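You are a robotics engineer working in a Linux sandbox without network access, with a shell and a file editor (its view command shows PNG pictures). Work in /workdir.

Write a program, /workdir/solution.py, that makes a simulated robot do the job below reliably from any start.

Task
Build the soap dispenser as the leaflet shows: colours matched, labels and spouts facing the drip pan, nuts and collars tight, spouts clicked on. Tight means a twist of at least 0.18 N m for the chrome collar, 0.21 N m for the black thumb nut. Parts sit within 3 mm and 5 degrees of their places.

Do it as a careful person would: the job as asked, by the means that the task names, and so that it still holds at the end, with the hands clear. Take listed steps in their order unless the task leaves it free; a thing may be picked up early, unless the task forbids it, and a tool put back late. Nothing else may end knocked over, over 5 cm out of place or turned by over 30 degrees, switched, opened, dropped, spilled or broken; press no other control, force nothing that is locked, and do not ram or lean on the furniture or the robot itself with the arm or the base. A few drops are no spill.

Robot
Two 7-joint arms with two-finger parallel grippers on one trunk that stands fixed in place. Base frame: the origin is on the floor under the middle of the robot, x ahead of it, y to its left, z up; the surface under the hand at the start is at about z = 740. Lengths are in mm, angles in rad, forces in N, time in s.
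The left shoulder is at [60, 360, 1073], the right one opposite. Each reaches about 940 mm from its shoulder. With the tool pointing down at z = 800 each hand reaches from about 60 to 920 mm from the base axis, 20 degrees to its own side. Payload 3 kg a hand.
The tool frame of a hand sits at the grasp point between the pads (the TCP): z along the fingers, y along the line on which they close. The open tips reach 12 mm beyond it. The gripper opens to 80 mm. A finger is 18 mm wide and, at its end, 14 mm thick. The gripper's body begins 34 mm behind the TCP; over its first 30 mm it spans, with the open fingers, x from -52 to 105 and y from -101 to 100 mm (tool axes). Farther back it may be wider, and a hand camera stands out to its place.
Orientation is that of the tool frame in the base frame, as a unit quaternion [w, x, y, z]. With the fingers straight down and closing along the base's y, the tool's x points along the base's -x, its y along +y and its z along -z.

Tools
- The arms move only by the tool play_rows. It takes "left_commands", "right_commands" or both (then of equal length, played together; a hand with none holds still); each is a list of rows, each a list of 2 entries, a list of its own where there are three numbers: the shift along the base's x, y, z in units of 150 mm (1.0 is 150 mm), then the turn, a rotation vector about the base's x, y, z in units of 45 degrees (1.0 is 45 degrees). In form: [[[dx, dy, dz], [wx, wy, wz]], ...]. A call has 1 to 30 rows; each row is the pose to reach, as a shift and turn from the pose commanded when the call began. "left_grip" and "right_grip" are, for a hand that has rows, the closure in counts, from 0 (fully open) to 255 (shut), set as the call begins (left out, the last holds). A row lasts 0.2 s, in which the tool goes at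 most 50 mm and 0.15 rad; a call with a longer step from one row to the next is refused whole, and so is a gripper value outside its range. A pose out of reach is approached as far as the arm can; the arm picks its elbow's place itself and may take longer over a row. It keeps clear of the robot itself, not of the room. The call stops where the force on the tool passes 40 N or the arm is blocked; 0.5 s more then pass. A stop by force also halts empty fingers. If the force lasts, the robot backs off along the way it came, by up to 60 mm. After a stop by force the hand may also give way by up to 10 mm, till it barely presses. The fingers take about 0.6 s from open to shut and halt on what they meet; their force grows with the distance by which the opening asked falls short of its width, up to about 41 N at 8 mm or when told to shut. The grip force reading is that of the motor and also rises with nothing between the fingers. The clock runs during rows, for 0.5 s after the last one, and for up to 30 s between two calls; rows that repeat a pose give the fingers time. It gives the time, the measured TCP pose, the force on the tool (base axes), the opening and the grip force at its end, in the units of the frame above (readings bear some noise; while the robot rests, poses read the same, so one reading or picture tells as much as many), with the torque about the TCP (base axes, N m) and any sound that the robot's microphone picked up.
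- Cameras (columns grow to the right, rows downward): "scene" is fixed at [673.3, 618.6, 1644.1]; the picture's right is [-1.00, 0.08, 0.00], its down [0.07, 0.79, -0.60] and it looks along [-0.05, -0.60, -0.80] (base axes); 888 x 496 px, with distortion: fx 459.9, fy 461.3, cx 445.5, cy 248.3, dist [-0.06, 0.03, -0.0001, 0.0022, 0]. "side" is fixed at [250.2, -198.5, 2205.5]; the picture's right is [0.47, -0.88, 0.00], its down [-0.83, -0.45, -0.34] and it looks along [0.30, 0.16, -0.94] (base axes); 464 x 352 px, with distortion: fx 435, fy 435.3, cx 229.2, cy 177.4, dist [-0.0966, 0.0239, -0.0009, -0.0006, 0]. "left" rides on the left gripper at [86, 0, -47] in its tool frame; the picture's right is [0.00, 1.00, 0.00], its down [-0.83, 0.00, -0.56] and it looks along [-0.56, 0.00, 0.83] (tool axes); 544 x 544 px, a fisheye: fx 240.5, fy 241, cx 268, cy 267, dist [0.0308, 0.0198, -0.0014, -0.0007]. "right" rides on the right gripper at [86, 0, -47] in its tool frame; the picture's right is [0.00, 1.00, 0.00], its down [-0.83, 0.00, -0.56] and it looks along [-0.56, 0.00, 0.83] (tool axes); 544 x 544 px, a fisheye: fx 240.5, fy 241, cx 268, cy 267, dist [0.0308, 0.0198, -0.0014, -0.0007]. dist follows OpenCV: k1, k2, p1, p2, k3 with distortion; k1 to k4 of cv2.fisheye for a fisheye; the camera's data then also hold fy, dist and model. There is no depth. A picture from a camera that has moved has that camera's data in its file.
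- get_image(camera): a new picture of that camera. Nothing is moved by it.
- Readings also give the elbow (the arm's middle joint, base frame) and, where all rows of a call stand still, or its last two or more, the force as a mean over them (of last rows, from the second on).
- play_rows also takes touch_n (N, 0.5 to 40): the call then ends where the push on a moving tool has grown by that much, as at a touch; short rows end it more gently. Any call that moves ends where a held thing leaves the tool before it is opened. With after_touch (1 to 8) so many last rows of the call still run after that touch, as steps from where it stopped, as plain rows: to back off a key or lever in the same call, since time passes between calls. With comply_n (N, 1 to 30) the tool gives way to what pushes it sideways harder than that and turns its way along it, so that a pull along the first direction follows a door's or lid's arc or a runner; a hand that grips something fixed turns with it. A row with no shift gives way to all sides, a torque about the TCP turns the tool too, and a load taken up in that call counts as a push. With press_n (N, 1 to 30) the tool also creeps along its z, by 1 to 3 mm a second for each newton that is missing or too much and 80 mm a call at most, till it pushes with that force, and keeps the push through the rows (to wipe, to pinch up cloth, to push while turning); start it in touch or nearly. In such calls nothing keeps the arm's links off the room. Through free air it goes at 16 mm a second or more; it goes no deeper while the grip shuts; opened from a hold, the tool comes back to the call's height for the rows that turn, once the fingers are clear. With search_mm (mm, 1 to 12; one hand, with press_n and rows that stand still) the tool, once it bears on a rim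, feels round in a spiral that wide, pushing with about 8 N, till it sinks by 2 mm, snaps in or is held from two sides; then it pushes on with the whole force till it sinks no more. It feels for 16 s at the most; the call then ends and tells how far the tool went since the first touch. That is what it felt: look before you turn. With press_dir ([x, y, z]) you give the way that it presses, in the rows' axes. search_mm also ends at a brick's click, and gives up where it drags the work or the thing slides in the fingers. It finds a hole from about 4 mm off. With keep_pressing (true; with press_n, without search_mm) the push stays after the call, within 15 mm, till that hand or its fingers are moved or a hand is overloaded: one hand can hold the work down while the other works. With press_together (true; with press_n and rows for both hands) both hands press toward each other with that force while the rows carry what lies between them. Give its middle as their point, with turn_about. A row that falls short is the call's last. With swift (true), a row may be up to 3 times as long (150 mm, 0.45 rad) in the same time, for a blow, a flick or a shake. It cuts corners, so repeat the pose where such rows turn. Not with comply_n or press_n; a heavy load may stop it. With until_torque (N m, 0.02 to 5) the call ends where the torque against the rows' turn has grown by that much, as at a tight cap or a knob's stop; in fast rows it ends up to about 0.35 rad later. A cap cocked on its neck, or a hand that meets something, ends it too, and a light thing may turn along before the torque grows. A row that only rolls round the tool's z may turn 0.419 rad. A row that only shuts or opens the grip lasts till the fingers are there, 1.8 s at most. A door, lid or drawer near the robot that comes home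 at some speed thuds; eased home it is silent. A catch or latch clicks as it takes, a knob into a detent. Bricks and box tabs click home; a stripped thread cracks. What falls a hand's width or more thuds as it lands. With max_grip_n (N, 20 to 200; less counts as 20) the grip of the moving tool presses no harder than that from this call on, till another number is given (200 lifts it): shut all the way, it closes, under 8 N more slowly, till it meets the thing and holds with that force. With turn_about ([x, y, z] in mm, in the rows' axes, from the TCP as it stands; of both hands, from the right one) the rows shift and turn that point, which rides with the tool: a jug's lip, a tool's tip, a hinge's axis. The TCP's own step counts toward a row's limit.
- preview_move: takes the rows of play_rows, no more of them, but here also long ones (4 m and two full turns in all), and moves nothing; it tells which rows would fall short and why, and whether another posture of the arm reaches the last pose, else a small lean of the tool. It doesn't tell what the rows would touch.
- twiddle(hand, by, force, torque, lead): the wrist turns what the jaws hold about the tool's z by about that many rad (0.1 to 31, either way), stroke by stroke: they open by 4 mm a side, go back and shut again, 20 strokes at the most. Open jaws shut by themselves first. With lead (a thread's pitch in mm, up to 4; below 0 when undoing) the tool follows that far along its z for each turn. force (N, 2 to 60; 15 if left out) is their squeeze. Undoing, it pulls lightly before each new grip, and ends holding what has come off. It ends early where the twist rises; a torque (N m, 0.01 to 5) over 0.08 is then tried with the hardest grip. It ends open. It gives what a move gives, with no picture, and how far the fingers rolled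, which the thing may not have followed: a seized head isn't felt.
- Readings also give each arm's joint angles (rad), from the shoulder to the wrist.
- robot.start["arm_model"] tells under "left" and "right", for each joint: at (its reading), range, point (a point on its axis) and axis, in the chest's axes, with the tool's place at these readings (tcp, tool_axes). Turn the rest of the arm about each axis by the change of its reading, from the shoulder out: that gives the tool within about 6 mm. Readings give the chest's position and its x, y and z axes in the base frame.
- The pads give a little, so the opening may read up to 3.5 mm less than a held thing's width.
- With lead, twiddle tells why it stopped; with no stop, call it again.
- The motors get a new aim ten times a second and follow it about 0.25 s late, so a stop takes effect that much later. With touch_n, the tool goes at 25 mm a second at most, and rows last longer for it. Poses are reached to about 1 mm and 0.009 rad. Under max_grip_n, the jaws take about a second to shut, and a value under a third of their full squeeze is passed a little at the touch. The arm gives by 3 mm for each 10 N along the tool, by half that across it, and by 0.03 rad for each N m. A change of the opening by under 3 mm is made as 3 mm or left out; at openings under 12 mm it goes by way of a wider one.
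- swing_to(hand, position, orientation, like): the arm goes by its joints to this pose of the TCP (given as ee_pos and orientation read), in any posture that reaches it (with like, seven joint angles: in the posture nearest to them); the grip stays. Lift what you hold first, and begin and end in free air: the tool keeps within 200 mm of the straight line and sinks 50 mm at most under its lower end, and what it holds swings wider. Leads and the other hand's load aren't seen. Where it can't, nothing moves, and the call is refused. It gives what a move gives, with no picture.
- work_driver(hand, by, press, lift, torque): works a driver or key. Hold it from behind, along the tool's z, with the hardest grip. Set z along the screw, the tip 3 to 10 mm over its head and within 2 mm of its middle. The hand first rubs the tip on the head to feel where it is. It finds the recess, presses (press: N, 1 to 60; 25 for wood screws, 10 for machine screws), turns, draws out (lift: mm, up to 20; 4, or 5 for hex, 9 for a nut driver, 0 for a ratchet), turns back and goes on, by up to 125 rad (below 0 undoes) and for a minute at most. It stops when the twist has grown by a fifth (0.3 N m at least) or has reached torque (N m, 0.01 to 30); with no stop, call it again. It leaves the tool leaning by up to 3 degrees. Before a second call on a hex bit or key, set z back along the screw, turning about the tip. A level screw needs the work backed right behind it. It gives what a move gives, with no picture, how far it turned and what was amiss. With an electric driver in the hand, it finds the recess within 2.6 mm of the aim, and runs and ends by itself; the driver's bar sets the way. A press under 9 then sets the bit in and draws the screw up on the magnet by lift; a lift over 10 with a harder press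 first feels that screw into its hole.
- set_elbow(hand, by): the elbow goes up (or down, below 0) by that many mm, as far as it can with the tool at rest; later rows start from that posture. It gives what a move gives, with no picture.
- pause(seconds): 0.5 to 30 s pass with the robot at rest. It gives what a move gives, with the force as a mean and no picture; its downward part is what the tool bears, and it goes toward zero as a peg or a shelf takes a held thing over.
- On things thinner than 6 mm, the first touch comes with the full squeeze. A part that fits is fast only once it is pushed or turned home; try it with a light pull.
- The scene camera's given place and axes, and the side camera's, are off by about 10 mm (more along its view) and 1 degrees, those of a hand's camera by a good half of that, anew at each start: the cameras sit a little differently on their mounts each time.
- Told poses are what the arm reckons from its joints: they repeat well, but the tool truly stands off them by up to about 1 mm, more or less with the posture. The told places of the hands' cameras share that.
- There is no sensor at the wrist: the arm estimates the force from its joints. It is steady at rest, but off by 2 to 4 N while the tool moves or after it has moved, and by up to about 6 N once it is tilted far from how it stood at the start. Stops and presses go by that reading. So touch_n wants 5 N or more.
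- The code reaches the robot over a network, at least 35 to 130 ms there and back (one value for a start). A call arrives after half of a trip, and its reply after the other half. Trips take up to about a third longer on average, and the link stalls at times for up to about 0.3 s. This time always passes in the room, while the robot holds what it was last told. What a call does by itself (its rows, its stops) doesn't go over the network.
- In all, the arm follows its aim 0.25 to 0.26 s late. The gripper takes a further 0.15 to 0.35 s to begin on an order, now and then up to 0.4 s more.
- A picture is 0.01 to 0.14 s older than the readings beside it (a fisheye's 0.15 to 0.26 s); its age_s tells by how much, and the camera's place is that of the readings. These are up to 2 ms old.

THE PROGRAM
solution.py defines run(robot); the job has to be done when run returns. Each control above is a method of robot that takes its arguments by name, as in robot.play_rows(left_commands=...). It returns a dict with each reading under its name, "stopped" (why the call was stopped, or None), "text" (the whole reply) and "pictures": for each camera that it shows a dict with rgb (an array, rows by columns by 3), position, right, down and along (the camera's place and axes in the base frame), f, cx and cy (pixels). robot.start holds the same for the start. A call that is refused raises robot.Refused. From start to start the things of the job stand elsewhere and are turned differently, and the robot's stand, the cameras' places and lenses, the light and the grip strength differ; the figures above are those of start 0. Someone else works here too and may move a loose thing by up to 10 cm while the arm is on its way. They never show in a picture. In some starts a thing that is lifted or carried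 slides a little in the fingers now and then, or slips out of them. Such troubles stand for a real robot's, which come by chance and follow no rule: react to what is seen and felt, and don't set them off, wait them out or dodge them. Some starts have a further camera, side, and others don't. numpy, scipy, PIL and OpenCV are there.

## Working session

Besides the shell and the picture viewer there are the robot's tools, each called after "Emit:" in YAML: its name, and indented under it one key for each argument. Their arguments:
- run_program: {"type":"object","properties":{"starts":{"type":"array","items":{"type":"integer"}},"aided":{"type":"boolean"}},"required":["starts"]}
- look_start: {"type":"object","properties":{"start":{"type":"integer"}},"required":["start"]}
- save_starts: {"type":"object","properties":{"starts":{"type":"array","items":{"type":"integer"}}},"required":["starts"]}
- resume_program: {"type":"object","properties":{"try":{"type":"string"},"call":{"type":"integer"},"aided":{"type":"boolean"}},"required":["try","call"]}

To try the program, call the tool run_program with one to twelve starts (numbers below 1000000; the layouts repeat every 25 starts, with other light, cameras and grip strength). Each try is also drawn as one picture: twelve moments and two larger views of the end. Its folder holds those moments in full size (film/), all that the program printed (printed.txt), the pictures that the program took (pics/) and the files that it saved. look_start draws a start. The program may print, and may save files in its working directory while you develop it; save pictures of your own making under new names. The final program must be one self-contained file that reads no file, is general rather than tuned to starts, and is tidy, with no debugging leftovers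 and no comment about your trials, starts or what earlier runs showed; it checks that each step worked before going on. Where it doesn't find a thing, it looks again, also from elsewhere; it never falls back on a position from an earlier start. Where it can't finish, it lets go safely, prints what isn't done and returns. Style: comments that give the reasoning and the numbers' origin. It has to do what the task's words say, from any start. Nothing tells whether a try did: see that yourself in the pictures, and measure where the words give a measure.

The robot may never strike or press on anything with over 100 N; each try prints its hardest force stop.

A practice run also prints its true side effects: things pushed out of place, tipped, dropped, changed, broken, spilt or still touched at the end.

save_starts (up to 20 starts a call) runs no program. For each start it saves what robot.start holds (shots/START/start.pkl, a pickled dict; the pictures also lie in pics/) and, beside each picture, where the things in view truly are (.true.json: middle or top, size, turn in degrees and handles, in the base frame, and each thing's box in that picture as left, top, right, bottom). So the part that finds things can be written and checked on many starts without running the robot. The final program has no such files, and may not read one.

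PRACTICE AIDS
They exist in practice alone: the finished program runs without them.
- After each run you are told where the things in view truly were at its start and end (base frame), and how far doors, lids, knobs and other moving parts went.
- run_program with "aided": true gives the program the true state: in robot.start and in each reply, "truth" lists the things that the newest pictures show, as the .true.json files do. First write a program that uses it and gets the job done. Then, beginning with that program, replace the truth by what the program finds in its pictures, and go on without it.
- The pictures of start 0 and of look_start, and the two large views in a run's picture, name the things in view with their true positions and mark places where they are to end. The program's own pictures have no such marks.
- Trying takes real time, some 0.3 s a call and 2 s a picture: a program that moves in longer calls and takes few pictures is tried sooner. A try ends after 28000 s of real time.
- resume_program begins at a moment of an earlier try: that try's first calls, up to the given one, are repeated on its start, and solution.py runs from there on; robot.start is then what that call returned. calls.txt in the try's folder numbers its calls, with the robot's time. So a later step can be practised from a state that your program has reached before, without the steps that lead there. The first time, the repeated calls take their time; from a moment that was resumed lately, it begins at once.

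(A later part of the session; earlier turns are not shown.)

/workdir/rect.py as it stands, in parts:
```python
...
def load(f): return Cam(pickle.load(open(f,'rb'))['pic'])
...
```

View /workdir/start0/pics/000_scene.png

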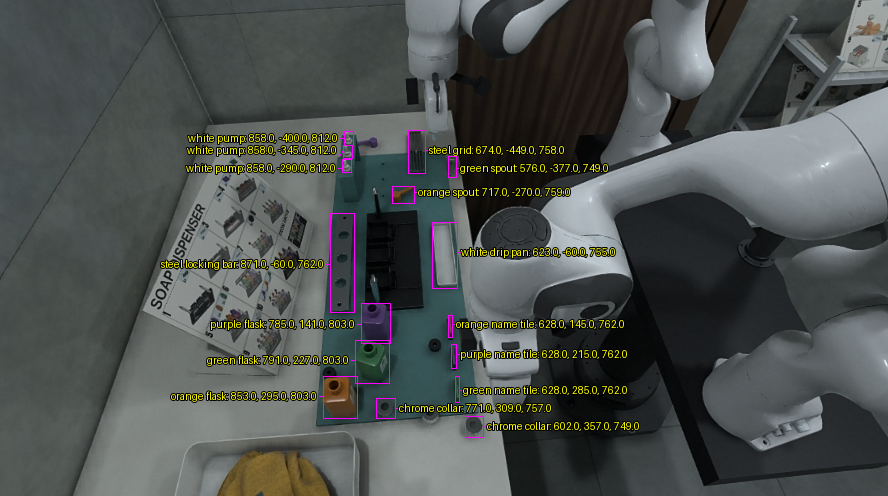

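```bash
cd /workdir && ls dev runs | head -100; cat dev/c*.py 2>/dev/null | head -120; cat tr.py; sed -n 1,60p runs/010*/calls.txt | cut -c1-220
```

```text
dev:
all.sh
cal.pkl
cal.py
cal2.py
cal3.py
env.py
f1.py
f2.py
f3.py
f4.py
f5.py
fing.pkl
l1.py
l2.py
o1.py
p1.py
p2.py
pall.sh
s1.py
s2.py
s3.py
s4.py
survey.py
sv.py
t1.py
t2.py
t3.py
t4.py
w0.pkl
w1.pkl
w10.pkl
w11.pkl
w12.pkl
w13.pkl
w14.pkl
w15.pkl
w16.pkl
w17.pkl
w18.pkl
w19.pkl
w2.pkl
w20.pkl
w21.pkl
w22.pkl
w23.pkl
w24.pkl
w3.pkl
w4.pkl
w5.pkl
w6.pkl
w7.pkl
w8.pkl
w9.pkl

runs:
003_start0
004_start0
005_start0
006_start0
007_start0
007_start12
007_start20
007_start7
008_start0
009_start0
010_start0
011_start0
012_start0
013_start0
013_start1
013_start10
013_start11
013_start2
013_start3
013_start4
013_start5
013_start6
013_start7
013_start8
013_start9
014_start12
014_start13
014_start14
014_start15
014_start16
014_start17
014_start18
014_start19
014_start20
014_start21
014_start22
014_start23
015_start24
exec(open('/workdir/dev/env.py').read())
NS=types.SimpleNamespace
out={}
for i in range(25):
    t0=time.time(); d,cams,V=load_views(i); t1=time.time()
    y0=[t for t in d['start']['truth'] if 'bar' in t['name']][0]['centre'][1]
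    mat=NS(shape=mat_shape(),T=shift(748+10,y0-12,748)@turn(Z,1.5))
    calibrate(V,[mat],lambda t:Solids(),(30,20,12,8,5,4),'teal'); m1={h:c.mount.copy() for h,c in cams.items()}; e1=mat.T[:2,3]-[748,y0]
    base=NS(shape=base_shape(),T=mat.T@shift(35,0,12)); bar=NS(shape=bar_shape(),T=mat.T@shift(123,0,12)); th=[mat,base,bar]; jig=jig_shape()
    calibrate(V,th,lambda t:sum([o.shape.solids.at(o.T) for o in th if o is not t],jig.solids.at(mat.T)),(4,3,2.5,2,1.5,1.5))
    print(i,'%.1f %.1f'%(t1-t0,time.time()-t1),'e1',e1,'mat',mat.T[:2,3]-[748,y0],'%.2f'%heading(mat.T[:3,0]),'base',base.T[:2,3]-[783,y0],'%.2f'%heading(base.T[:3,0]),'bar',bar.T[:2,3]-[871,y0],'d',np.array([apart(m1[h],c.mount) for h,c in cams.items()]).ravel(),'gr %.1f %.1f'%(V[0].grain,V[8].grain))
    out[i]=dict(mount={h:c.mount for h,c in cams.items()},mat=mat.T,base=base.T,bar=bar.T,y0=y0)
pickle.dump(out,open('/workdir/dev/cal.pkl','wb'))
exec(open('/workdir/dev/env.py').read())
NS=types.SimpleNamespace
out={}
for i in range(25):
    t0=time.time(); d,cams,V=load_views(i); t1=time.time()
    y0=[t for t in d['start']['truth'] if 'bar' in t['name']][0]['centre'][1]
    mat=NS(shape=mat_shape(),T=shift(748+10,y0-12,748)@turn(Z,1.5))
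    calibrate(V,[mat],lambda t:Solids(),(30,20,12,8,5,4),'teal')
    calibrate(V,[mat],lambda t:Solids(),(5,4,3,3,2));m0={h:c.mount.copy() for h,c in cams.items()}
    base=NS(shape=base_shape(),T=mat.T@shift(35,0,12)); bar=NS(shape=bar_shape(),T=mat.T@shift(123,0,12)); th=[mat,base,bar]; jig=jig_shape()
    oth=lambda t:sum([o.shape.solids.at(o.T) for o in th if o is not t],jig.solids.at(mat.T))
    calibrate(V,th,oth,(5,4,4,3,3,2.5,2,2));m1={h:c.mount.copy() for h,c in cams.items()}
    [centre_on_pads(c,V) for c in cams.values()]; calibrate(V,th,oth,(4,3,2.5,2,2),mounts=False)
    # per view rigid offset
    offs=[]
    for v in V:
        rows=[]
        for t in th:
            p,pl,w=v.match(t.shape,t.T,oth(t),3); r,s,_=v.residuals(p,pl); rows.append((r,s@lever(shift(v.eye)),w))
        offs.append(robust_step(*map(np.concatenate,zip(*rows)),stiffness((2,2,2,.05,.05,.05)),np.zeros(6),1)[:3])
    offs=np.array(offs)
    print(i,'mat',mat.T[:2,3]-[748,y0],'%.2f'%heading(mat.T[:3,0]),'base',base.T[:2,3]-mat.T[:2,3]-[35,0],'bar',bar.T[:2,3]-mat.T[:2,3]-[123,0],'d',np.array([[apart(m0[h],c.mount)[0],apart(m1[h],c.mount)[0]] for h,c in cams.items()]).ravel(),'offs',offs[:8].std(0),offs[8:].std(0),unscrew(inverse(mat.T)@cams['left'].drift@mat.T)[:3])
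    out[i]=dict(mount={h:c.mount for h,c in cams.items()},mat=mat.T,base=base.T,bar=bar.T,y0=y0,drift={h:c.drift for h,c in cams.items()})
pickle.dump(out,open('/workdir/dev/cal.pkl','wb'))
exec(open('/workdir/dev/env.py').read())
NS=types.SimpleNamespace
out={}
for i in range(25):
    t0=time.time(); d,cams,V=load_views(i); t1=time.time()
    y0=[t for t in d['start']['truth'] if 'bar' in t['name']][0]['centre'][1]
    mat=NS(shape=mat_shape(),T=shift(748+10,y0-12,748)@turn(Z,1.5))
    calibrate(V,[mat],lambda t:Solids(),(30,20,12,8,5,4),'teal')
    calibrate(V,[mat],lambda t:Solids(),(5,4,3,3,2));m0={h:c.mount.copy() for h,c in cams.items()}
    base=NS(shape=base_shape(),T=mat.T@shift(35,0,12)); bar=NS(shape=bar_shape(),T=mat.T@shift(123,0,12)); th=[mat,base,bar]; jig=jig_shape()
    oth=lambda t:sum([o.shape.solids.at(o.T) for o in th if o is not t],jig.solids.at(mat.T))
    calibrate(V,th,oth,(5,4,4,3,3,2.5,2,2));m1={h:c.mount.copy() for h,c in cams.items()}
    calibrate(V,th,oth,(3,3,2.5,2,2,2))
    # per view rigid offset
    offs=[]
    for v in V:
        rows=[]
        for t in th:
            p,pl,w=v.match(t.shape,t.T,oth(t),3); r,s,_=v.residuals(p,pl); rows.append((r,s@lever(shift(v.eye)),w))
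        offs.append(robust_step(*map(np.concatenate,zip(*rows)),stiffness((2,2,2,.05,.05,.05)),np.zeros(6),1)[:3])
    offs=np.array(offs)
    print(i,'mat',mat.T[:2,3]-[748,y0],'%.2f'%heading(mat.T[:3,0]),'base',base.T[:2,3]-mat.T[:2,3]-[35,0],'bar',bar.T[:2,3]-mat.T[:2,3]-[123,0],'d',np.array([[apart(m0[h],c.mount)[0],apart(m1[h],c.mount)[0]] for h,c in cams.items()]).ravel(),'offs',offs[:8].std(0),offs[8:].std(0),unscrew(inverse(mat.T)@cams['left'].drift@mat.T)[:3])
    out[i]=dict(mount={h:c.mount for h,c in cams.items()},mat=mat.T,base=base.T,bar=bar.T,y0=y0,drift={h:c.drift for h,c in cams.items()})
pickle.dump(out,open('/workdir/dev/cal.pkl','wb'))
import json,glob,pickle,numpy as np
def truth(i):
    d={}
    for f in glob.glob(f'shots/{i}/pics/*.true.json'):
        for t in json.load(open(f))['things']:
            d[(t['name'],tuple(t['centre']))]=t
    return sorted(d.values(),key=lambda t:t['name'])
if __name__=='__main__':
  names=set()
  for i in range(25):
    T=truth(i)
    s=pickle.load(open(f'shots/{i}/start.pkl','rb'))
    bar=[t for t in T if 'bar' in t['name']]
    print(i,list(s['pictures']),s['left_ee_pos'],s['right_ee_pos'],'bar',[(b['centre'],b['yaw']) for b in bar],len(T),'tilted:',[(t['name'],t['tilt'],t['centre'][2]) for t in T if t['tilt']>0])
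    names|={(t['name'],tuple(t['size'])) for t in T}
  print(sorted(names))
1 2.0 s play_rows
2 5.0 s play_rows
3 6.2 s play_rows
4 7.4 s play_rows
5 8.2 s play_rows
6 9.2 s play_rows
7 10.0 s play_rows
8 11.3 s play_rows
9 12.5 s play_rows
10 13.9 s play_rows
11 17.0 s play_rows
12 18.7 s play_rows
13 20.2 s play_rows
14 21.4 s play_rows
15 23.1 s play_rows
16 25.1 s play_rows
17 26.8 s play_rows
18 28.2 s play_rows
19 29.6 s play_rows
20 30.8 s play_rows
21 32.0 s play_rows
22 32.1 s get_image
23 35.1 s play_rows
24 38.1 s play_rows
25 39.4 s play_rows
26 41.5 s play_rows
27 43.0 s play_rows
28 43.8 s play_rows
29 45.5 s play_rows
30 46.9 s play_rows
31 48.3 s play_rows
32 49.6 s play_rows
33 50.8 s play_rows
34 51.8 s play_rows
35 54.6 s play_rows
36 56.5 s play_rows
37 57.8 s play_rows
38 59.2 s play_rows
39 60.0 s play_rows
40 62.4 s play_rows
41 63.8 s play_rows
42 65.2 s play_rows
43 66.3 s play_rows
44 67.5 s play_rows
45 68.5 s play_rows
46 70.9 s play_rows
47 72.8 s play_rows
48 74.6 s play_rows
49 76.0 s play_rows
50 76.8 s play_rows
51 81.8 s play_rows
52 83.2 s play_rows
53 84.6 s play_rows
54 86.0 s play_rows
55 87.2 s play_rows
56 88.2 s play_rows
57 89.3 s play_rows
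58 94.3 s play_rows
59 97.3 s play_rows
60 98.5 s play_rows
```

```bash
cd /workdir && ls; ls runs/010*/ runs/012*/; for r in 009 010 011 012; do echo == $r; cut -c1-200 runs/${r}_start0/printed.txt | head -70; done
```

```text
arm0.py
ba.py
dev
e1.py
e2.py
e3.py
e4.py
e5.py
e6.py
e7.py
e8.py
e8h.py
e9.py
he0.pkl
he0_l.npy
he0_r.npy
lib0.py
meas1.py
meas2.py
mont.py
ortho.py
pics
q.py
rect.py
runs
sheet.py
shots
solution.py
src
start0
tl.py
tr.py
v
vis0.py
xp.py
runs/010_start0/:
calls.txt
film
film.png
nut_end.pkl
pics
printed.txt
solution.py

runs/012_start0/:
calls.txt
col_0.pkl
col_1.pkl
col_2.pkl
col_down.pkl
col_end.pkl
col_held.pkl
col_over.pkl
col_pre.pkl
col_set.pkl
film
film.png
pics
printed.txt
pump_down.pkl
pump_held.pkl
pump_over.pkl
pump_pre.pkl
pump_set.pkl
solution.py
sp_down.pkl
sp_held.pkl
sp_over.pkl
sp_pre.pkl
sp_pushed.pkl
== 009
nut l [663.8 186.4 762.9] d [-0.2 -0.1 -0.1] F [-0.6, 0.9, 0.7] M [0.1, -0.2, 0.2] gap 26.6 40.5 {'t': '137.4'}
down l [783.2  70.4 877.4] d [ 0.2 -0.2  7.4] F [-1.7, 1.9, 0.6] M [0.01, -0.28, 0.02] gap 26.6 41.3 {'stopped': 'stopped in row 8 (left hand): the force on the tool changed by as much', 't': '143.4'}
twiddle l [783.1  69.6 875.8] d [-0.1 -0.8 -1.6] F [-0.6, 1.8, -0.4] M [-0.05, -0.19, 0.0] gap 41.9 0.1 {'t': '163.0', 'fingers rolled': '6.004', 'strokes': '3'}
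 ['t: 163.0', 'fingers rolled: 6.004', 'strokes: 3']
twiddle l [782.8  70.5 871.9] d [-0.3  0.9 -3.9] F [-0.7, 1.4, -1.0] M [-0.03, -0.13, 0.09] gap 41.9 0.1 {'t': '226.8', 'fingers rolled': '16.755', 'strokes': '6'}
 ['t: 226.8', 'fingers rolled: 16.755', 'strokes: 6']
wall 233.2174150943756
== 010
shut t 229.7 j -3.335 F [-0.8, 1.4, -1.0] Mz 0.08 gap 26.6 41.0 []
roll t 232.8 dj -0.313 j -3.648 [780.0, 65.6, 872.2] F [-5.0, -9.6, -0.9] Mz -0.13 gap 26.6 None []
open t 234.4 j -3.649 F [-1.0, 0.0, -0.9] Mz -0.08 gap 36.5 0.0 []
back t 236.6 dj 3.001 j -0.648 [782.9, 71.5, 872.3] F [-1.1, 1.4, -1.2] Mz -0.02 gap 36.5 None []
shut t 237.8 j -0.656 F [-3.6, -0.1, -0.9] Mz -0.03 gap 27.2 41.0 []
roll t 240.9 dj -2.983 j -3.639 [779.2, 64.0, 871.1] F [-6.1, -9.1, 2.1] Mz 0.06 gap 26.9 None []
open t 242.5 j -3.639 F [0.3, 2.0, 1.0] Mz 0.03 gap 35.8 0.1 []
back t 244.7 dj 2.993 j -0.646 [782.3, 71.5, 870.9] F [-2.2, -0.3, -1.7] Mz -0.06 gap 36.2 None []
shut t 245.9 j -0.66 F [-2.6, -1.7, -0.9] Mz -0.05 gap 26.6 41.3 []
roll t 247.4 dj -0.937 j -1.597 [783.0, 70.2, 870.6] F [-0.4, 2.6, -0.2] Mz 0.06 gap 26.6 stopped in row 3 (left hand): the torque grew by the amount asked; the commanded pose is n []
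open t 248.6 j -1.599 F [-1.1, 2.8, -0.2] Mz 0.04 gap 36.5 0.1 []
shut t 249.8 j -1.599 F [-1.0, 2.8, -0.2] Mz 0.03 gap 26.6 41.1 []
inc t 250.6 dj -0.040 j -1.639 [783.0, 70.2, 870.6] F [-0.7, 1.3, -0.1] Mz 0.01 gap 26.6 None []
inc t 251.4 dj -0.038 j -1.677 [783.1, 70.1, 870.6] F [-1.1, 1.4, 0.2] Mz 0.0 gap 26.6 None []
inc t 252.2 dj -0.047 j -1.724 [783.1, 70.1, 870.6] F [-0.4, 1.1, -0.3] Mz 0.1 gap 26.6 None []
inc t 253.0 dj -0.035 j -1.759 [783.1, 70.1, 870.6] F [-0.9, 2.0, 0.0] Mz -0.08 gap 26.6 None []
inc t 253.8 dj -0.040 j -1.799 [783.1, 70.0, 870.6] F [-0.9, 1.5, 1.4] Mz -0.04 gap 26.6 None []
inc t 254.6 dj -0.048 j -1.847 [783.2, 70.0, 870.6] F [-0.5, 0.9, 0.7] Mz -0.01 gap 26.6 None []
inc t 255.4 dj -0.034 j -1.881 [783.2, 70.0, 870.5] F [-0.8, -0.2, -0.1] Mz 0.04 gap 26.6 None []
inc t 256.2 dj -0.041 j -1.922 [783.2, 69.9, 870.5] F [-2.4, 0.1, -0.3] Mz 0.16 gap 26.6 None []
inc t 257.0 dj -0.047 j -1.969 [783.2, 69.9, 870.5] F [-1.1, 0.0, -0.3] Mz 0.04 gap 26.6 None []
inc t 257.8 dj -0.035 j -2.004 [783.3, 69.8, 870.5] F [-1.4, 0.8, 0.6] Mz -0.12 gap 26.6 None []
inc t 258.6 dj -0.035 j -2.039 [783.3, 69.8, 870.5] F [-0.8, 0.0, 1.2] Mz 0.09 gap 26.6 None []
inc t 259.4 dj -0.043 j -2.082 [783.3, 69.8, 870.5] F [-0.4, 0.3, 1.6] Mz 0.05 gap 26.6 None []
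inc t 260.2 dj -0.040 j -2.122 [783.3, 69.7, 870.5] F [-0.4, -0.6, 1.1] Mz 0.1 gap 26.6 None []
inc t 261.0 dj -0.040 j -2.162 [783.3, 69.7, 870.5] F [-0.2, -1.3, 1.1] Mz 0.11 gap 26.6 None []
open t 262.2 j -2.162 F [-1.1, 0.0, 1.0] Mz -0.01 gap 36.5 0.0 []
== 011
back t 230.0 dj 4.475 j 1.14 [782.9, 70.5, 871.9] F [-1.3, 1.4, 0.1] Mz -0.15 gap 41.9 None []
shut t 231.7 j 1.136 F [-2.5, 1.4, 0.3] Mz -0.06 gap 26.6 41.1 []
roll t 233.1 dj -1.037 j 0.099 [783.2, 70.4, 871.5] F [4.2, -3.0, -0.1] Mz -0.01 gap 26.6 None []
roll t 234.5 dj -1.031 j -0.932 [782.6, 70.2, 871.5] F [-0.9, -2.4, -0.3] Mz 0.05 gap 26.6 None []
roll t 235.9 dj -1.037 j -1.969 [782.1, 70.4, 871.3] F [-0.7, -2.1, -0.1] Mz -0.05 gap 26.6 None []
roll t 237.3 dj -1.042 j -3.011 [782.3, 70.8, 871.0] F [-1.4, -0.5, -0.2] Mz 0.09 gap 26.6 None []
open t 238.5 j -3.011 F [-1.2, 0.5, -0.2] Mz 0.07 gap 36.5 0.0 []
back t 241.3 dj 4.161 j 1.15 [783.3, 71.3, 871.0] F [-2.1, 1.0, -0.5] Mz 0.03 gap 36.5 None []
shut t 242.5 j 1.145 F [-1.2, 0.8, -0.7] Mz -0.02 gap 27.2 41.2 []
roll t 243.9 dj -1.032 j 0.113 [783.2, 70.3, 870.9] F [2.9, -0.4, 1.5] Mz 0.08 gap 27.2 None []
roll t 245.3 dj -1.029 j -0.916 [782.6, 69.7, 870.5] F [1.2, -2.1, -1.5] Mz 0.05 gap 27.2 None []
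roll t 246.7 dj -1.037 j -1.953 [781.6, 70.0, 870.3] F [-4.6, -0.2, 0.4] Mz -0.06 gap 27.2 None []
roll t 248.1 dj -1.051 j -3.004 [782.0, 71.1, 869.9] F [-4.8, 1.2, -1.3] Mz 0.04 gap 27.2 None []
open t 249.8 j -3.005 F [-0.7, 0.3, -1.2] Mz 0.04 gap 36.2 0.1 []
back t 252.7 dj 4.162 j 1.157 [783.3, 70.5, 870.5] F [-0.3, 2.1, -0.1] Mz -0.06 gap 36.2 None []
shut t 253.9 j 1.148 F [-1.6, 3.2, 0.7] Mz 0.04 gap 26.6 41.0 []
roll t 255.3 dj -1.022 j 0.126 [783.3, 70.2, 869.9] F [-1.9, -1.4, -0.6] Mz 0.02 gap 26.6 None []
roll t 256.7 dj -1.034 j -0.908 [782.6, 70.0, 869.8] F [1.1, -3.2, 0.5] Mz 0.01 gap 26.6 None []
roll t 258.1 dj -1.040 j -1.948 [782.1, 70.3, 869.5] F [-3.2, -0.6, 0.1] Mz -0.09 gap 26.6 None []
roll t 259.5 dj -1.052 j -3.0 [782.1, 70.8, 869.4] F [-5.7, 0.9, 0.5] Mz 0.05 gap 26.6 None []
open t 260.7 j -2.995 F [0.2, 1.0, -0.1] Mz 0.14 gap 36.5 0.1 []
back t 263.6 dj 4.147 j 1.152 [782.9, 71.1, 869.4] F [-0.1, 0.8, 0.6] Mz -0.07 gap 36.5 None []
shut t 264.8 j 1.15 F [-0.9, -0.1, 0.3] Mz -0.09 gap 26.9 40.9 []
roll t 266.6 dj -1.031 j 0.119 [782.6, 70.7, 869.5] F [-2.6, 0.3, -1.5] Mz 0.01 gap 26.9 None []
roll t 268.1 dj -0.850 j -0.731 [782.5, 70.9, 869.3] F [-2.5, 2.5, 0.6] Mz 0.01 gap 26.6 stopped in row 4 (left hand): the torque grew by the amount asked; the commanded pose is n []
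open t 269.3 j -0.73 F [-1.4, 0.8, -0.8] Mz 0.03 gap 36.5 0.1 []
back t 270.6 dj 0.948 j 0.218 [782.5, 70.8, 869.3] F [-1.4, 0.7, 0.8] Mz -0.04 gap 36.5 None []
shut t 271.8 j 0.215 F [-1.1, 1.2, 0.1] Mz -0.03 gap 26.6 40.7 []
inc t 272.6 dj -0.033 j 0.182 [782.6, 70.7, 869.3] F [-2.7, 1.6, 1.7] Mz 0.11 gap 26.6 None []
inc t 273.4 dj -0.039 j 0.143 [782.6, 70.7, 869.3] F [-0.2, 0.1, 0.0] Mz 0.01 gap 26.6 None []
inc t 274.1 dj -0.038 j 0.105 [782.6, 70.7, 869.3] F [-1.7, 0.5, -0.5] Mz 0.18 gap 26.6 None []
inc t 274.9 dj -0.035 j 0.07 [782.6, 70.7, 869.3] F [-2.8, 2.9, 1.2] Mz 0.49 gap 26.6 None []
inc t 275.7 dj -0.039 j 0.031 [782.6, 70.7, 869.3] F [0.0, 0.4, 0.0] Mz 0.36 gap 26.6 None []
inc t 276.5 dj -0.036 j -0.005 [782.6, 70.7, 869.3] F [-2.7, 0.0, 1.0] Mz 0.25 gap 26.6 None []
inc t 277.3 dj -0.035 j -0.04 [782.6, 70.8, 869.3] F [0.2, -1.4, 0.4] Mz 0.38 gap 26.6 None []
inc t 278.1 dj -0.035 j -0.075 [782.6, 70.8, 869.3] F [1.1, -0.3, -0.7] Mz 0.56 gap 26.6 None []
inc t 279.0 dj -0.038 j -0.113 [782.6, 70.8, 869.3] F [-0.8, 0.4, 0.1] Mz 0.28 gap 26.6 None []
inc t 279.8 dj -0.035 j -0.148 [782.6, 70.8, 869.3] F [-1.2, 3.3, 0.2] Mz 0.29 gap 26.6 None []
inc t 280.6 dj -0.039 j -0.187 [782.6, 70.8, 869.3] F [-2.8, 2.6, 0.1] Mz 0.58 gap 26.6 None []
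inc t 281.4 dj -0.036 j -0.223 [782.7, 70.8, 869.3] F [-1.7, 2.4, 0.4] Mz 0.63 gap 26.9 None []
open t 282.5 j -0.241 F [-0.3, 3.1, -0.2] Mz 0.09 gap 36.8 0.0 []
== 012
pump r [ 858.1 -289.2  867.7] d [0.1 0.3 0.7] F [-1.1, 0.4, 3.2] M [-0.17, 0.02, -0.09] gap 7.0 41.1 {'t': '291.3'}
in r [783.4 -59.3 931.9] d [ 0.4 -0.1 -0.1] F [-0.1, 0.9, 1.0] M [0.02, 0.07, 0.02] gap 7.0 41.2 {'t': '297.1'}
down r [783.  -59.7 896.6] d [ 0.  -0.5  8.6] F [-1.4, 0.2, 2.2] M [-0.09, 0.04, -0.11] gap 7.0 40.9 {'stopped': 'stopped in row 11 (right hand): the force on the tool changed by as mu', 't': '299.9'}
collar l [771.3 309.2 766.8] d [ 0.3 -0.4  0.8] F [-1.0, 0.0, -1.7] M [0.18, -0.16, -0.06] gap 33.3 41.0 {'t': '311.7'}
stage l [639.9  -4.9 766.5] d [-0.1  0.1  4.5] F [-1.3, 0.8, -1.0] M [0.21, -0.15, 0.05] gap 33.3 41.1 {'stopped': 'stopped in row 3 (left hand): the force on the tool changed by as much', 't': '319.1
collar r [639.6  -4.2 765.8] d [-0.4  0.8 -0.2] F [0.3, 0.4, 1.2] M [0.0, -0.01, -0.02] gap 33.3 41.4 {'t': '329.4'}
down r [784.3 -58.5 891.2] d [ 1.3  0.7 17.2] F [-0.3, -0.1, 1.9] M [-0.01, 0.02, -0.01] gap 33.3 40.7 {'stopped': 'stopped in row 12 (right hand): the force on the tool changed by as mu', 't': '335.5
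back t 339.3 dj -3.279 j -2.843 [782.6, -57.9, 889.9] F [0.5, 0.3, 1.1] Mz -0.05 gap 44.2 None []
shut t 341.1 j -2.838 F [0.7, 0.2, 1.5] Mz -0.02 gap 32.3 41.1 []
roll t 343.3 dj 2.110 j -0.728 [782.5, -58.4, 888.8] F [-3.1, -1.9, 1.1] Mz -0.01 gap 32.3 None []
roll t 345.5 dj 2.072 j 1.344 [782.6, -58.5, 887.7] F [-1.1, -1.2, 0.8] Mz -0.09 gap 32.3 None []
back t 349.6 dj -4.126 j -2.786 [783.0, -59.1, 888.7] F [-1.1, 0.5, -0.1] Mz -0.08 gap 44.2 None []
shut t 351.2 j -2.787 F [-1.0, 0.5, 1.4] Mz -0.03 gap 32.6 40.3 []
roll t 353.4 dj 2.108 j -0.679 [782.6, -58.8, 887.8] F [-0.4, 0.4, 1.6] Mz -0.05 gap 32.6 None []
roll t 356.0 dj 2.077 j 1.398 [782.0, -58.7, 886.6] F [-1.6, -1.7, 1.1] Mz 0.05 gap 32.6 None []
back t 360.2 dj -4.173 j -2.777 [783.2, -58.4, 887.9] F [-0.2, 0.3, 0.5] Mz -0.13 gap 43.8 None []
shut t 362.0 j -2.766 F [0.5, -0.6, 1.2] Mz -0.1 gap 32.6 40.8 []
roll t 364.6 dj 2.089 j -0.677 [782.4, -58.7, 886.2] F [-0.7, 0.7, 1.3] Mz -0.09 gap 32.6 None []
roll t 366.7 dj 1.695 j 1.018 [782.3, -58.7, 885.8] F [0.5, -0.7, 1.4] Mz -0.14 gap 32.6 stopped in row 8 (right hand): the torque grew by the amount asked; the commanded pose is  []
inc t 367.5 dj 0.034 j 1.052 [782.2, -58.9, 885.8] F [-0.5, -0.2, 1.4] Mz -0.05 gap 32.6 None []
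inc t 368.4 dj 0.020 j 1.072 [782.4, -58.9, 885.8] F [-0.2, -0.3, 3.2] Mz 0.37 gap 32.6 None []
inc t 369.2 dj 0.042 j 1.114 [782.4, -59.1, 885.8] F [-0.6, 0.0, 1.3] Mz 0.39 gap 32.6 None []
inc t 369.9 dj 0.040 j 1.154 [782.8, -59.3, 885.8] F [-0.3, -1.2, 2.6] Mz 0.35 gap 32.6 None []
inc t 370.9 dj 0.042 j 1.196 [782.4, -58.8, 885.9] F [-0.2, -1.0, 3.1] Mz 0.26 gap 32.6 None []
inc t 371.6 dj 0.036 j 1.232 [781.9, -58.7, 886.0] F [0.5, -0.2, 2.1] Mz 0.26 gap 32.6 None []
inc t 372.4 dj 0.037 j 1.269 [781.9, -58.8, 885.9] F [-0.3, 0.4, 1.2] Mz 0.2 gap 32.6 None []
inc t 373.2 dj 0.040 j 1.309 [782.0, -59.0, 885.9] F [0.1, 0.2, 0.0] Mz 0.15 gap 32.3 None []
open t 374.4 j 1.318 F [-0.6, 0.0, -0.1] Mz -0.08 gap 44.2 0.0 []
spout r [ 734.3 -258.1  767.5] d [-0.7 -0.6 -0.5] F [-0.9, 0.7, 2.4] M [-0.18, -0.21, -0.02] gap 23.0 41.0 {'t': '383.6'}
down r [782.7 -59.  919.6] d [-0.3  0.2 19.6] F [-0.1, 0.2, 2.7] M [-0.1, 0.09, 0.06] gap 23.0 41.0 {'stopped': 'stopped in row 9 (right hand): the force on the tool changed by as muc', 't': '389.3'}
[]
push r [782.5 -59.2 919.4] d [-0.2 -0.2  1.3] F [-0.6, 0.4, 4.6] M [-0.13, 0.04, 0.07] gap 23.0 41.0 {'t': '390.4'}
[]
push r [782.6 -59.1 919.3] d [-0.1 -0.1  2.7] F [-0.9, 0.1, 6.0] M [-0.13, 0.06, 0.06] gap 23.0 40.9 {'t': '391.4'}
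[]
push r [782.8 -59.  919.1] d [0.1 0.  4. ] F [-1.2, -0.1, 7.5] M [-0.14, 0.07, 0.07] gap 23.0 40.7 {'t': '392.4'}
[]
push r [782.8 -59.2 913.3] d [ 0.1 -0.2 -0.3] F [-0.7, 0.2, 0.2] M [-0.15, -0.07, 0.05] gap 23.0 40.8 {'t': '393.4'}
[]
push r [782.8 -59.1 912.3] d [ 0.1 -0.1  0.2] F [-0.6, 0.2, 0.7] M [-0.17, -0.05, 0.07] gap 23.0 40.6 {'t': '394.4'}
[]
push r [782.8 -58.9 911.8] d [0.1 0.1 1.2] F [-1.3, -0.1, 4.1] M [-0.16, -0.06, 0.06] gap 23.0 41.3 {'t': '395.4'}
[]
push r [783.  -58.8 911.8] d [0.3 0.2 2.7] F [-1.7, -0.6, 6.2] M [-0.14, -0.1, 0.07] gap 23.0 40.4 {'t': '396.4'}
[]
push r [782.7 -59.3 911.6] d [ 0.  -0.3  4. ] F [-1.8, 0.1, 7.5] M [-0.13, -0.09, 0.06] gap 23.0 41.2 {'t': '397.4'}
[]
push r [783.1 -59.1 911.6] d [ 0.4 -0.1  5.5] F [-2.2, -0.8, 9.1] M [-0.17, -0.07, 0.09] gap 23.0 41.2 {'t': '398.4'}
[]
push r [783.1 -59.1 910.6] d [ 0.4 -0.1  6. ] F [-4.7, -1.5, 11.5] M [-0.21, 0.04, 0.04] gap 23.0 41.3 {'t': '399.4', 'heard': 'snap'}
['heard: snap']
```

```bash
cd /workdir && python -c "
import pickle
s=pickle.load(open('shots/0/start.pkl','rb'))
print([k for k in s])
print(s['text'][:1500])
print({k:(v if k!='rgb' else v.shape) for k,v in s['pictures']['left'].items()})
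"; cat dev/l1.py dev/l2.py | head -50
```

```text
['stopped', 'text', 't', 'left_ee_pos', 'left_orientation', 'left_wrist_force', 'left_ft_torque', 'left_finger_gap', 'left_finger_force', 'left_joint angles', 'left_elbow', 'right_ee_pos', 'right_orientation', 'right_wrist_force', 'right_ft_torque', 'right_finger_gap', 'right_finger_force', 'right_joint angles', 'right_elbow', 'chest position', 'chest axes', 'pictures', 'arm_model']
t: 0.0
left_ee_pos: [581.1, 326.5, 1015.5]
left_orientation: [0.0, 0.0, 1.0, 0.0]
left_wrist_force: [0.0, 0.0, 0.0]
left_ft_torque: [0.0, 0.0, 0.0]
left_finger_gap: 80.0
left_finger_force: 0.1
left_joint angles: [0.049, -0.01, 0.016, 2.234, 0.0, 0.918, 0.065]
left_elbow: [138.8, 355.1, 1390.2]
right_ee_pos: [634.4, -144.7, 1091.7]
right_orientation: [0.0, -0.001, 1.0, 0.0]
right_wrist_force: [0.0, 0.0, 0.0]
right_ft_torque: [0.0, 0.0, 0.0]
right_finger_gap: 80.0
right_finger_force: 0.1
right_joint angles: [0.269, 0.185, 0.098, 1.777, -0.019, 1.182, 0.37]
right_elbow: [191.9, -315.1, 1367.9]
chest position: [-0.1, -0.2, 1072.9]
chest axes: [[1.0, 0.0, 0.0], [0.0, 1.0, 0.0], [0.0, 0.0, 1.0]]
{'position': array([ 495.5,  328.2, 1063.1]), 'right': array([-0.e+00,  1.e+00,  1.e-04]), 'down': array([ 8.265e-01, -1.000e-04,  5.630e-01]), 'along': array([ 5.630e-01,  2.000e-04, -8.265e-01]), 'f': 240.5, 'cx': 268.0, 'cy': 267.0, 'fy': 241.0, 'dist': array([ 0.0308,  0.0198, -0.0014, -0.0007]), 'model': 'fisheye', 'age_s': 0.208, 'rgb': (544, 544, 3)}
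exec(open('/workdir/dev/env.py').read())
sift=cv2.SIFT_create(contrastThreshold=.02); bf=cv2.BFMatcher()
def cloud(V):
    F=[sift.detectAndCompute(np.clip(v.image.mean(-1),0,255).astype(np.uint8)[:410],None) for v in V]; out=[]
    for a,b in itertools.combinations(range(len(V)),2):
        if not 40<np.linalg.norm(V[a].eye-V[b].eye)<330: continue
        m=[x for x,y in bf.knnMatch(F[a][1],F[b][1],2) if x.distance<.8*y.distance]
        if not m: continue
        ra=V[a].rays(np.array([F[a][0][x.queryIdx].pt for x in m]))@V[a].T[:3,:3].T; rb=V[b].rays(np.array([F[b][0][x.trainIdx].pt for x in m]))@V[b].T[:3,:3].T
        n=np.cross(ra,rb); nn=(n*n).sum(1); d=V[b].eye-V[a].eye; ta=(np.cross(d,rb)*n).sum(1)/nn; tb=(np.cross(d,ra)*n).sum(1)/nn
        P=V[a].eye+ra*ta[:,None]; Q=V[b].eye+rb*tb[:,None]; ok=(np.linalg.norm(P-Q,axis=1)<1.5)&(ta>130)&(tb>130)&(nn>.02); out.append((P+Q)[ok]/2)
    return np.concatenate(out)
ims=[]; rng=np.random.default_rng(0)
for i in range(0,25,2):
    d,c,V=calibrated(i); y0=c['y0']; P=cloud(V)-[0,y0,0]; L=P[(P[:,0]>930)&(P[:,2]>750)&(abs(P[:,1])<330)&(P[:,0]<1250)]
    best=0
    for _ in range(400):
        a,b,e=L[rng.choice(len(L),3,replace=False)]; n=unit(np.cross(b-a,e-a)); k=abs((L-a)@n)<2.5
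        if k.sum()>np.sum(best): best=k
    L=L[best]; m=L.mean(0); n=np.linalg.svd(L-m)[2][2]; n*=np.sign(n[2]); yaw=heading(-n); slope=np.degrees(np.arccos(n[2])); x0=m[0]+(n[1]*m[1]+n[2]*(m[2]-740))/n[0]
    print(i,len(L),'yaw %.1f slope %.1f x0 %.0f'%(yaw,slope,x0),'zmax',L[:,2].max().round())
    if i in(0,16):
        F=shift(x0,y0,740)@turn(Z,yaw)@turn(Y,-slope); A,B=np.meshgrid(np.arange(380,-40,-1.),np.arange(350,-350,-1.),indexing='ij'); G=place(F,np.stack([A,B,0*A],-1))
        ims.append(np.clip(np.median([sample(V[k].image,V[k].project(G)) for k in(1,9,5)],0),0,255).astype(np.uint8))
d,c,V=calibrated(3); y0=c['y0']
for z in(815,830,845): ims.append(label(ortho([V[k] for k in(2,3,4,6,7)],z,780,1100,y0+380,y0+760,1,power=0),z))
for z in(748,756,764): ims.append(label(ortho([V[k] for k in(8,10,11,12,14,15)],z,750,810,y0-380,y0-190,.4,power=0),z))
for z in(748,754,758): ims.append(label(ortho([V[k] for k in(0,2,3,4,6,7)],z,605,650,y0+170,y0+380,.42,power=0),z))
cv2.imwrite('v/a.png',mosaic(ims,1520))
exec(open('/workdir/dev/env.py').read())
ims=[]
for i in range(25):
    d,c,V=calibrated(i); w=World(); w.mat.T=c['mat']; t0=time.time(); w.find_leaflet(V); t=time.time()-t0
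    F=w.leaflet.T@turn(Y,-60); A,B=np.meshgrid(np.arange(200,-20,-1.6),np.arange(240,-240,-1.6),indexing='ij'); G=place(F,np.stack([A,B,0*A],-1))
    im=np.clip(np.maximum(*[sample(V[k].image,V[k].project(G)) for k in(1,9)]),0,255).astype(np.uint8)[...,::-1].copy(); cv2.rectangle(im,(12,-1),(288,125),(0,0,255)); ims.append(label(im,'%d %.1fs'%(i,t)))
cv2.imwrite('v/a.png',mosaic(ims,1520))
```

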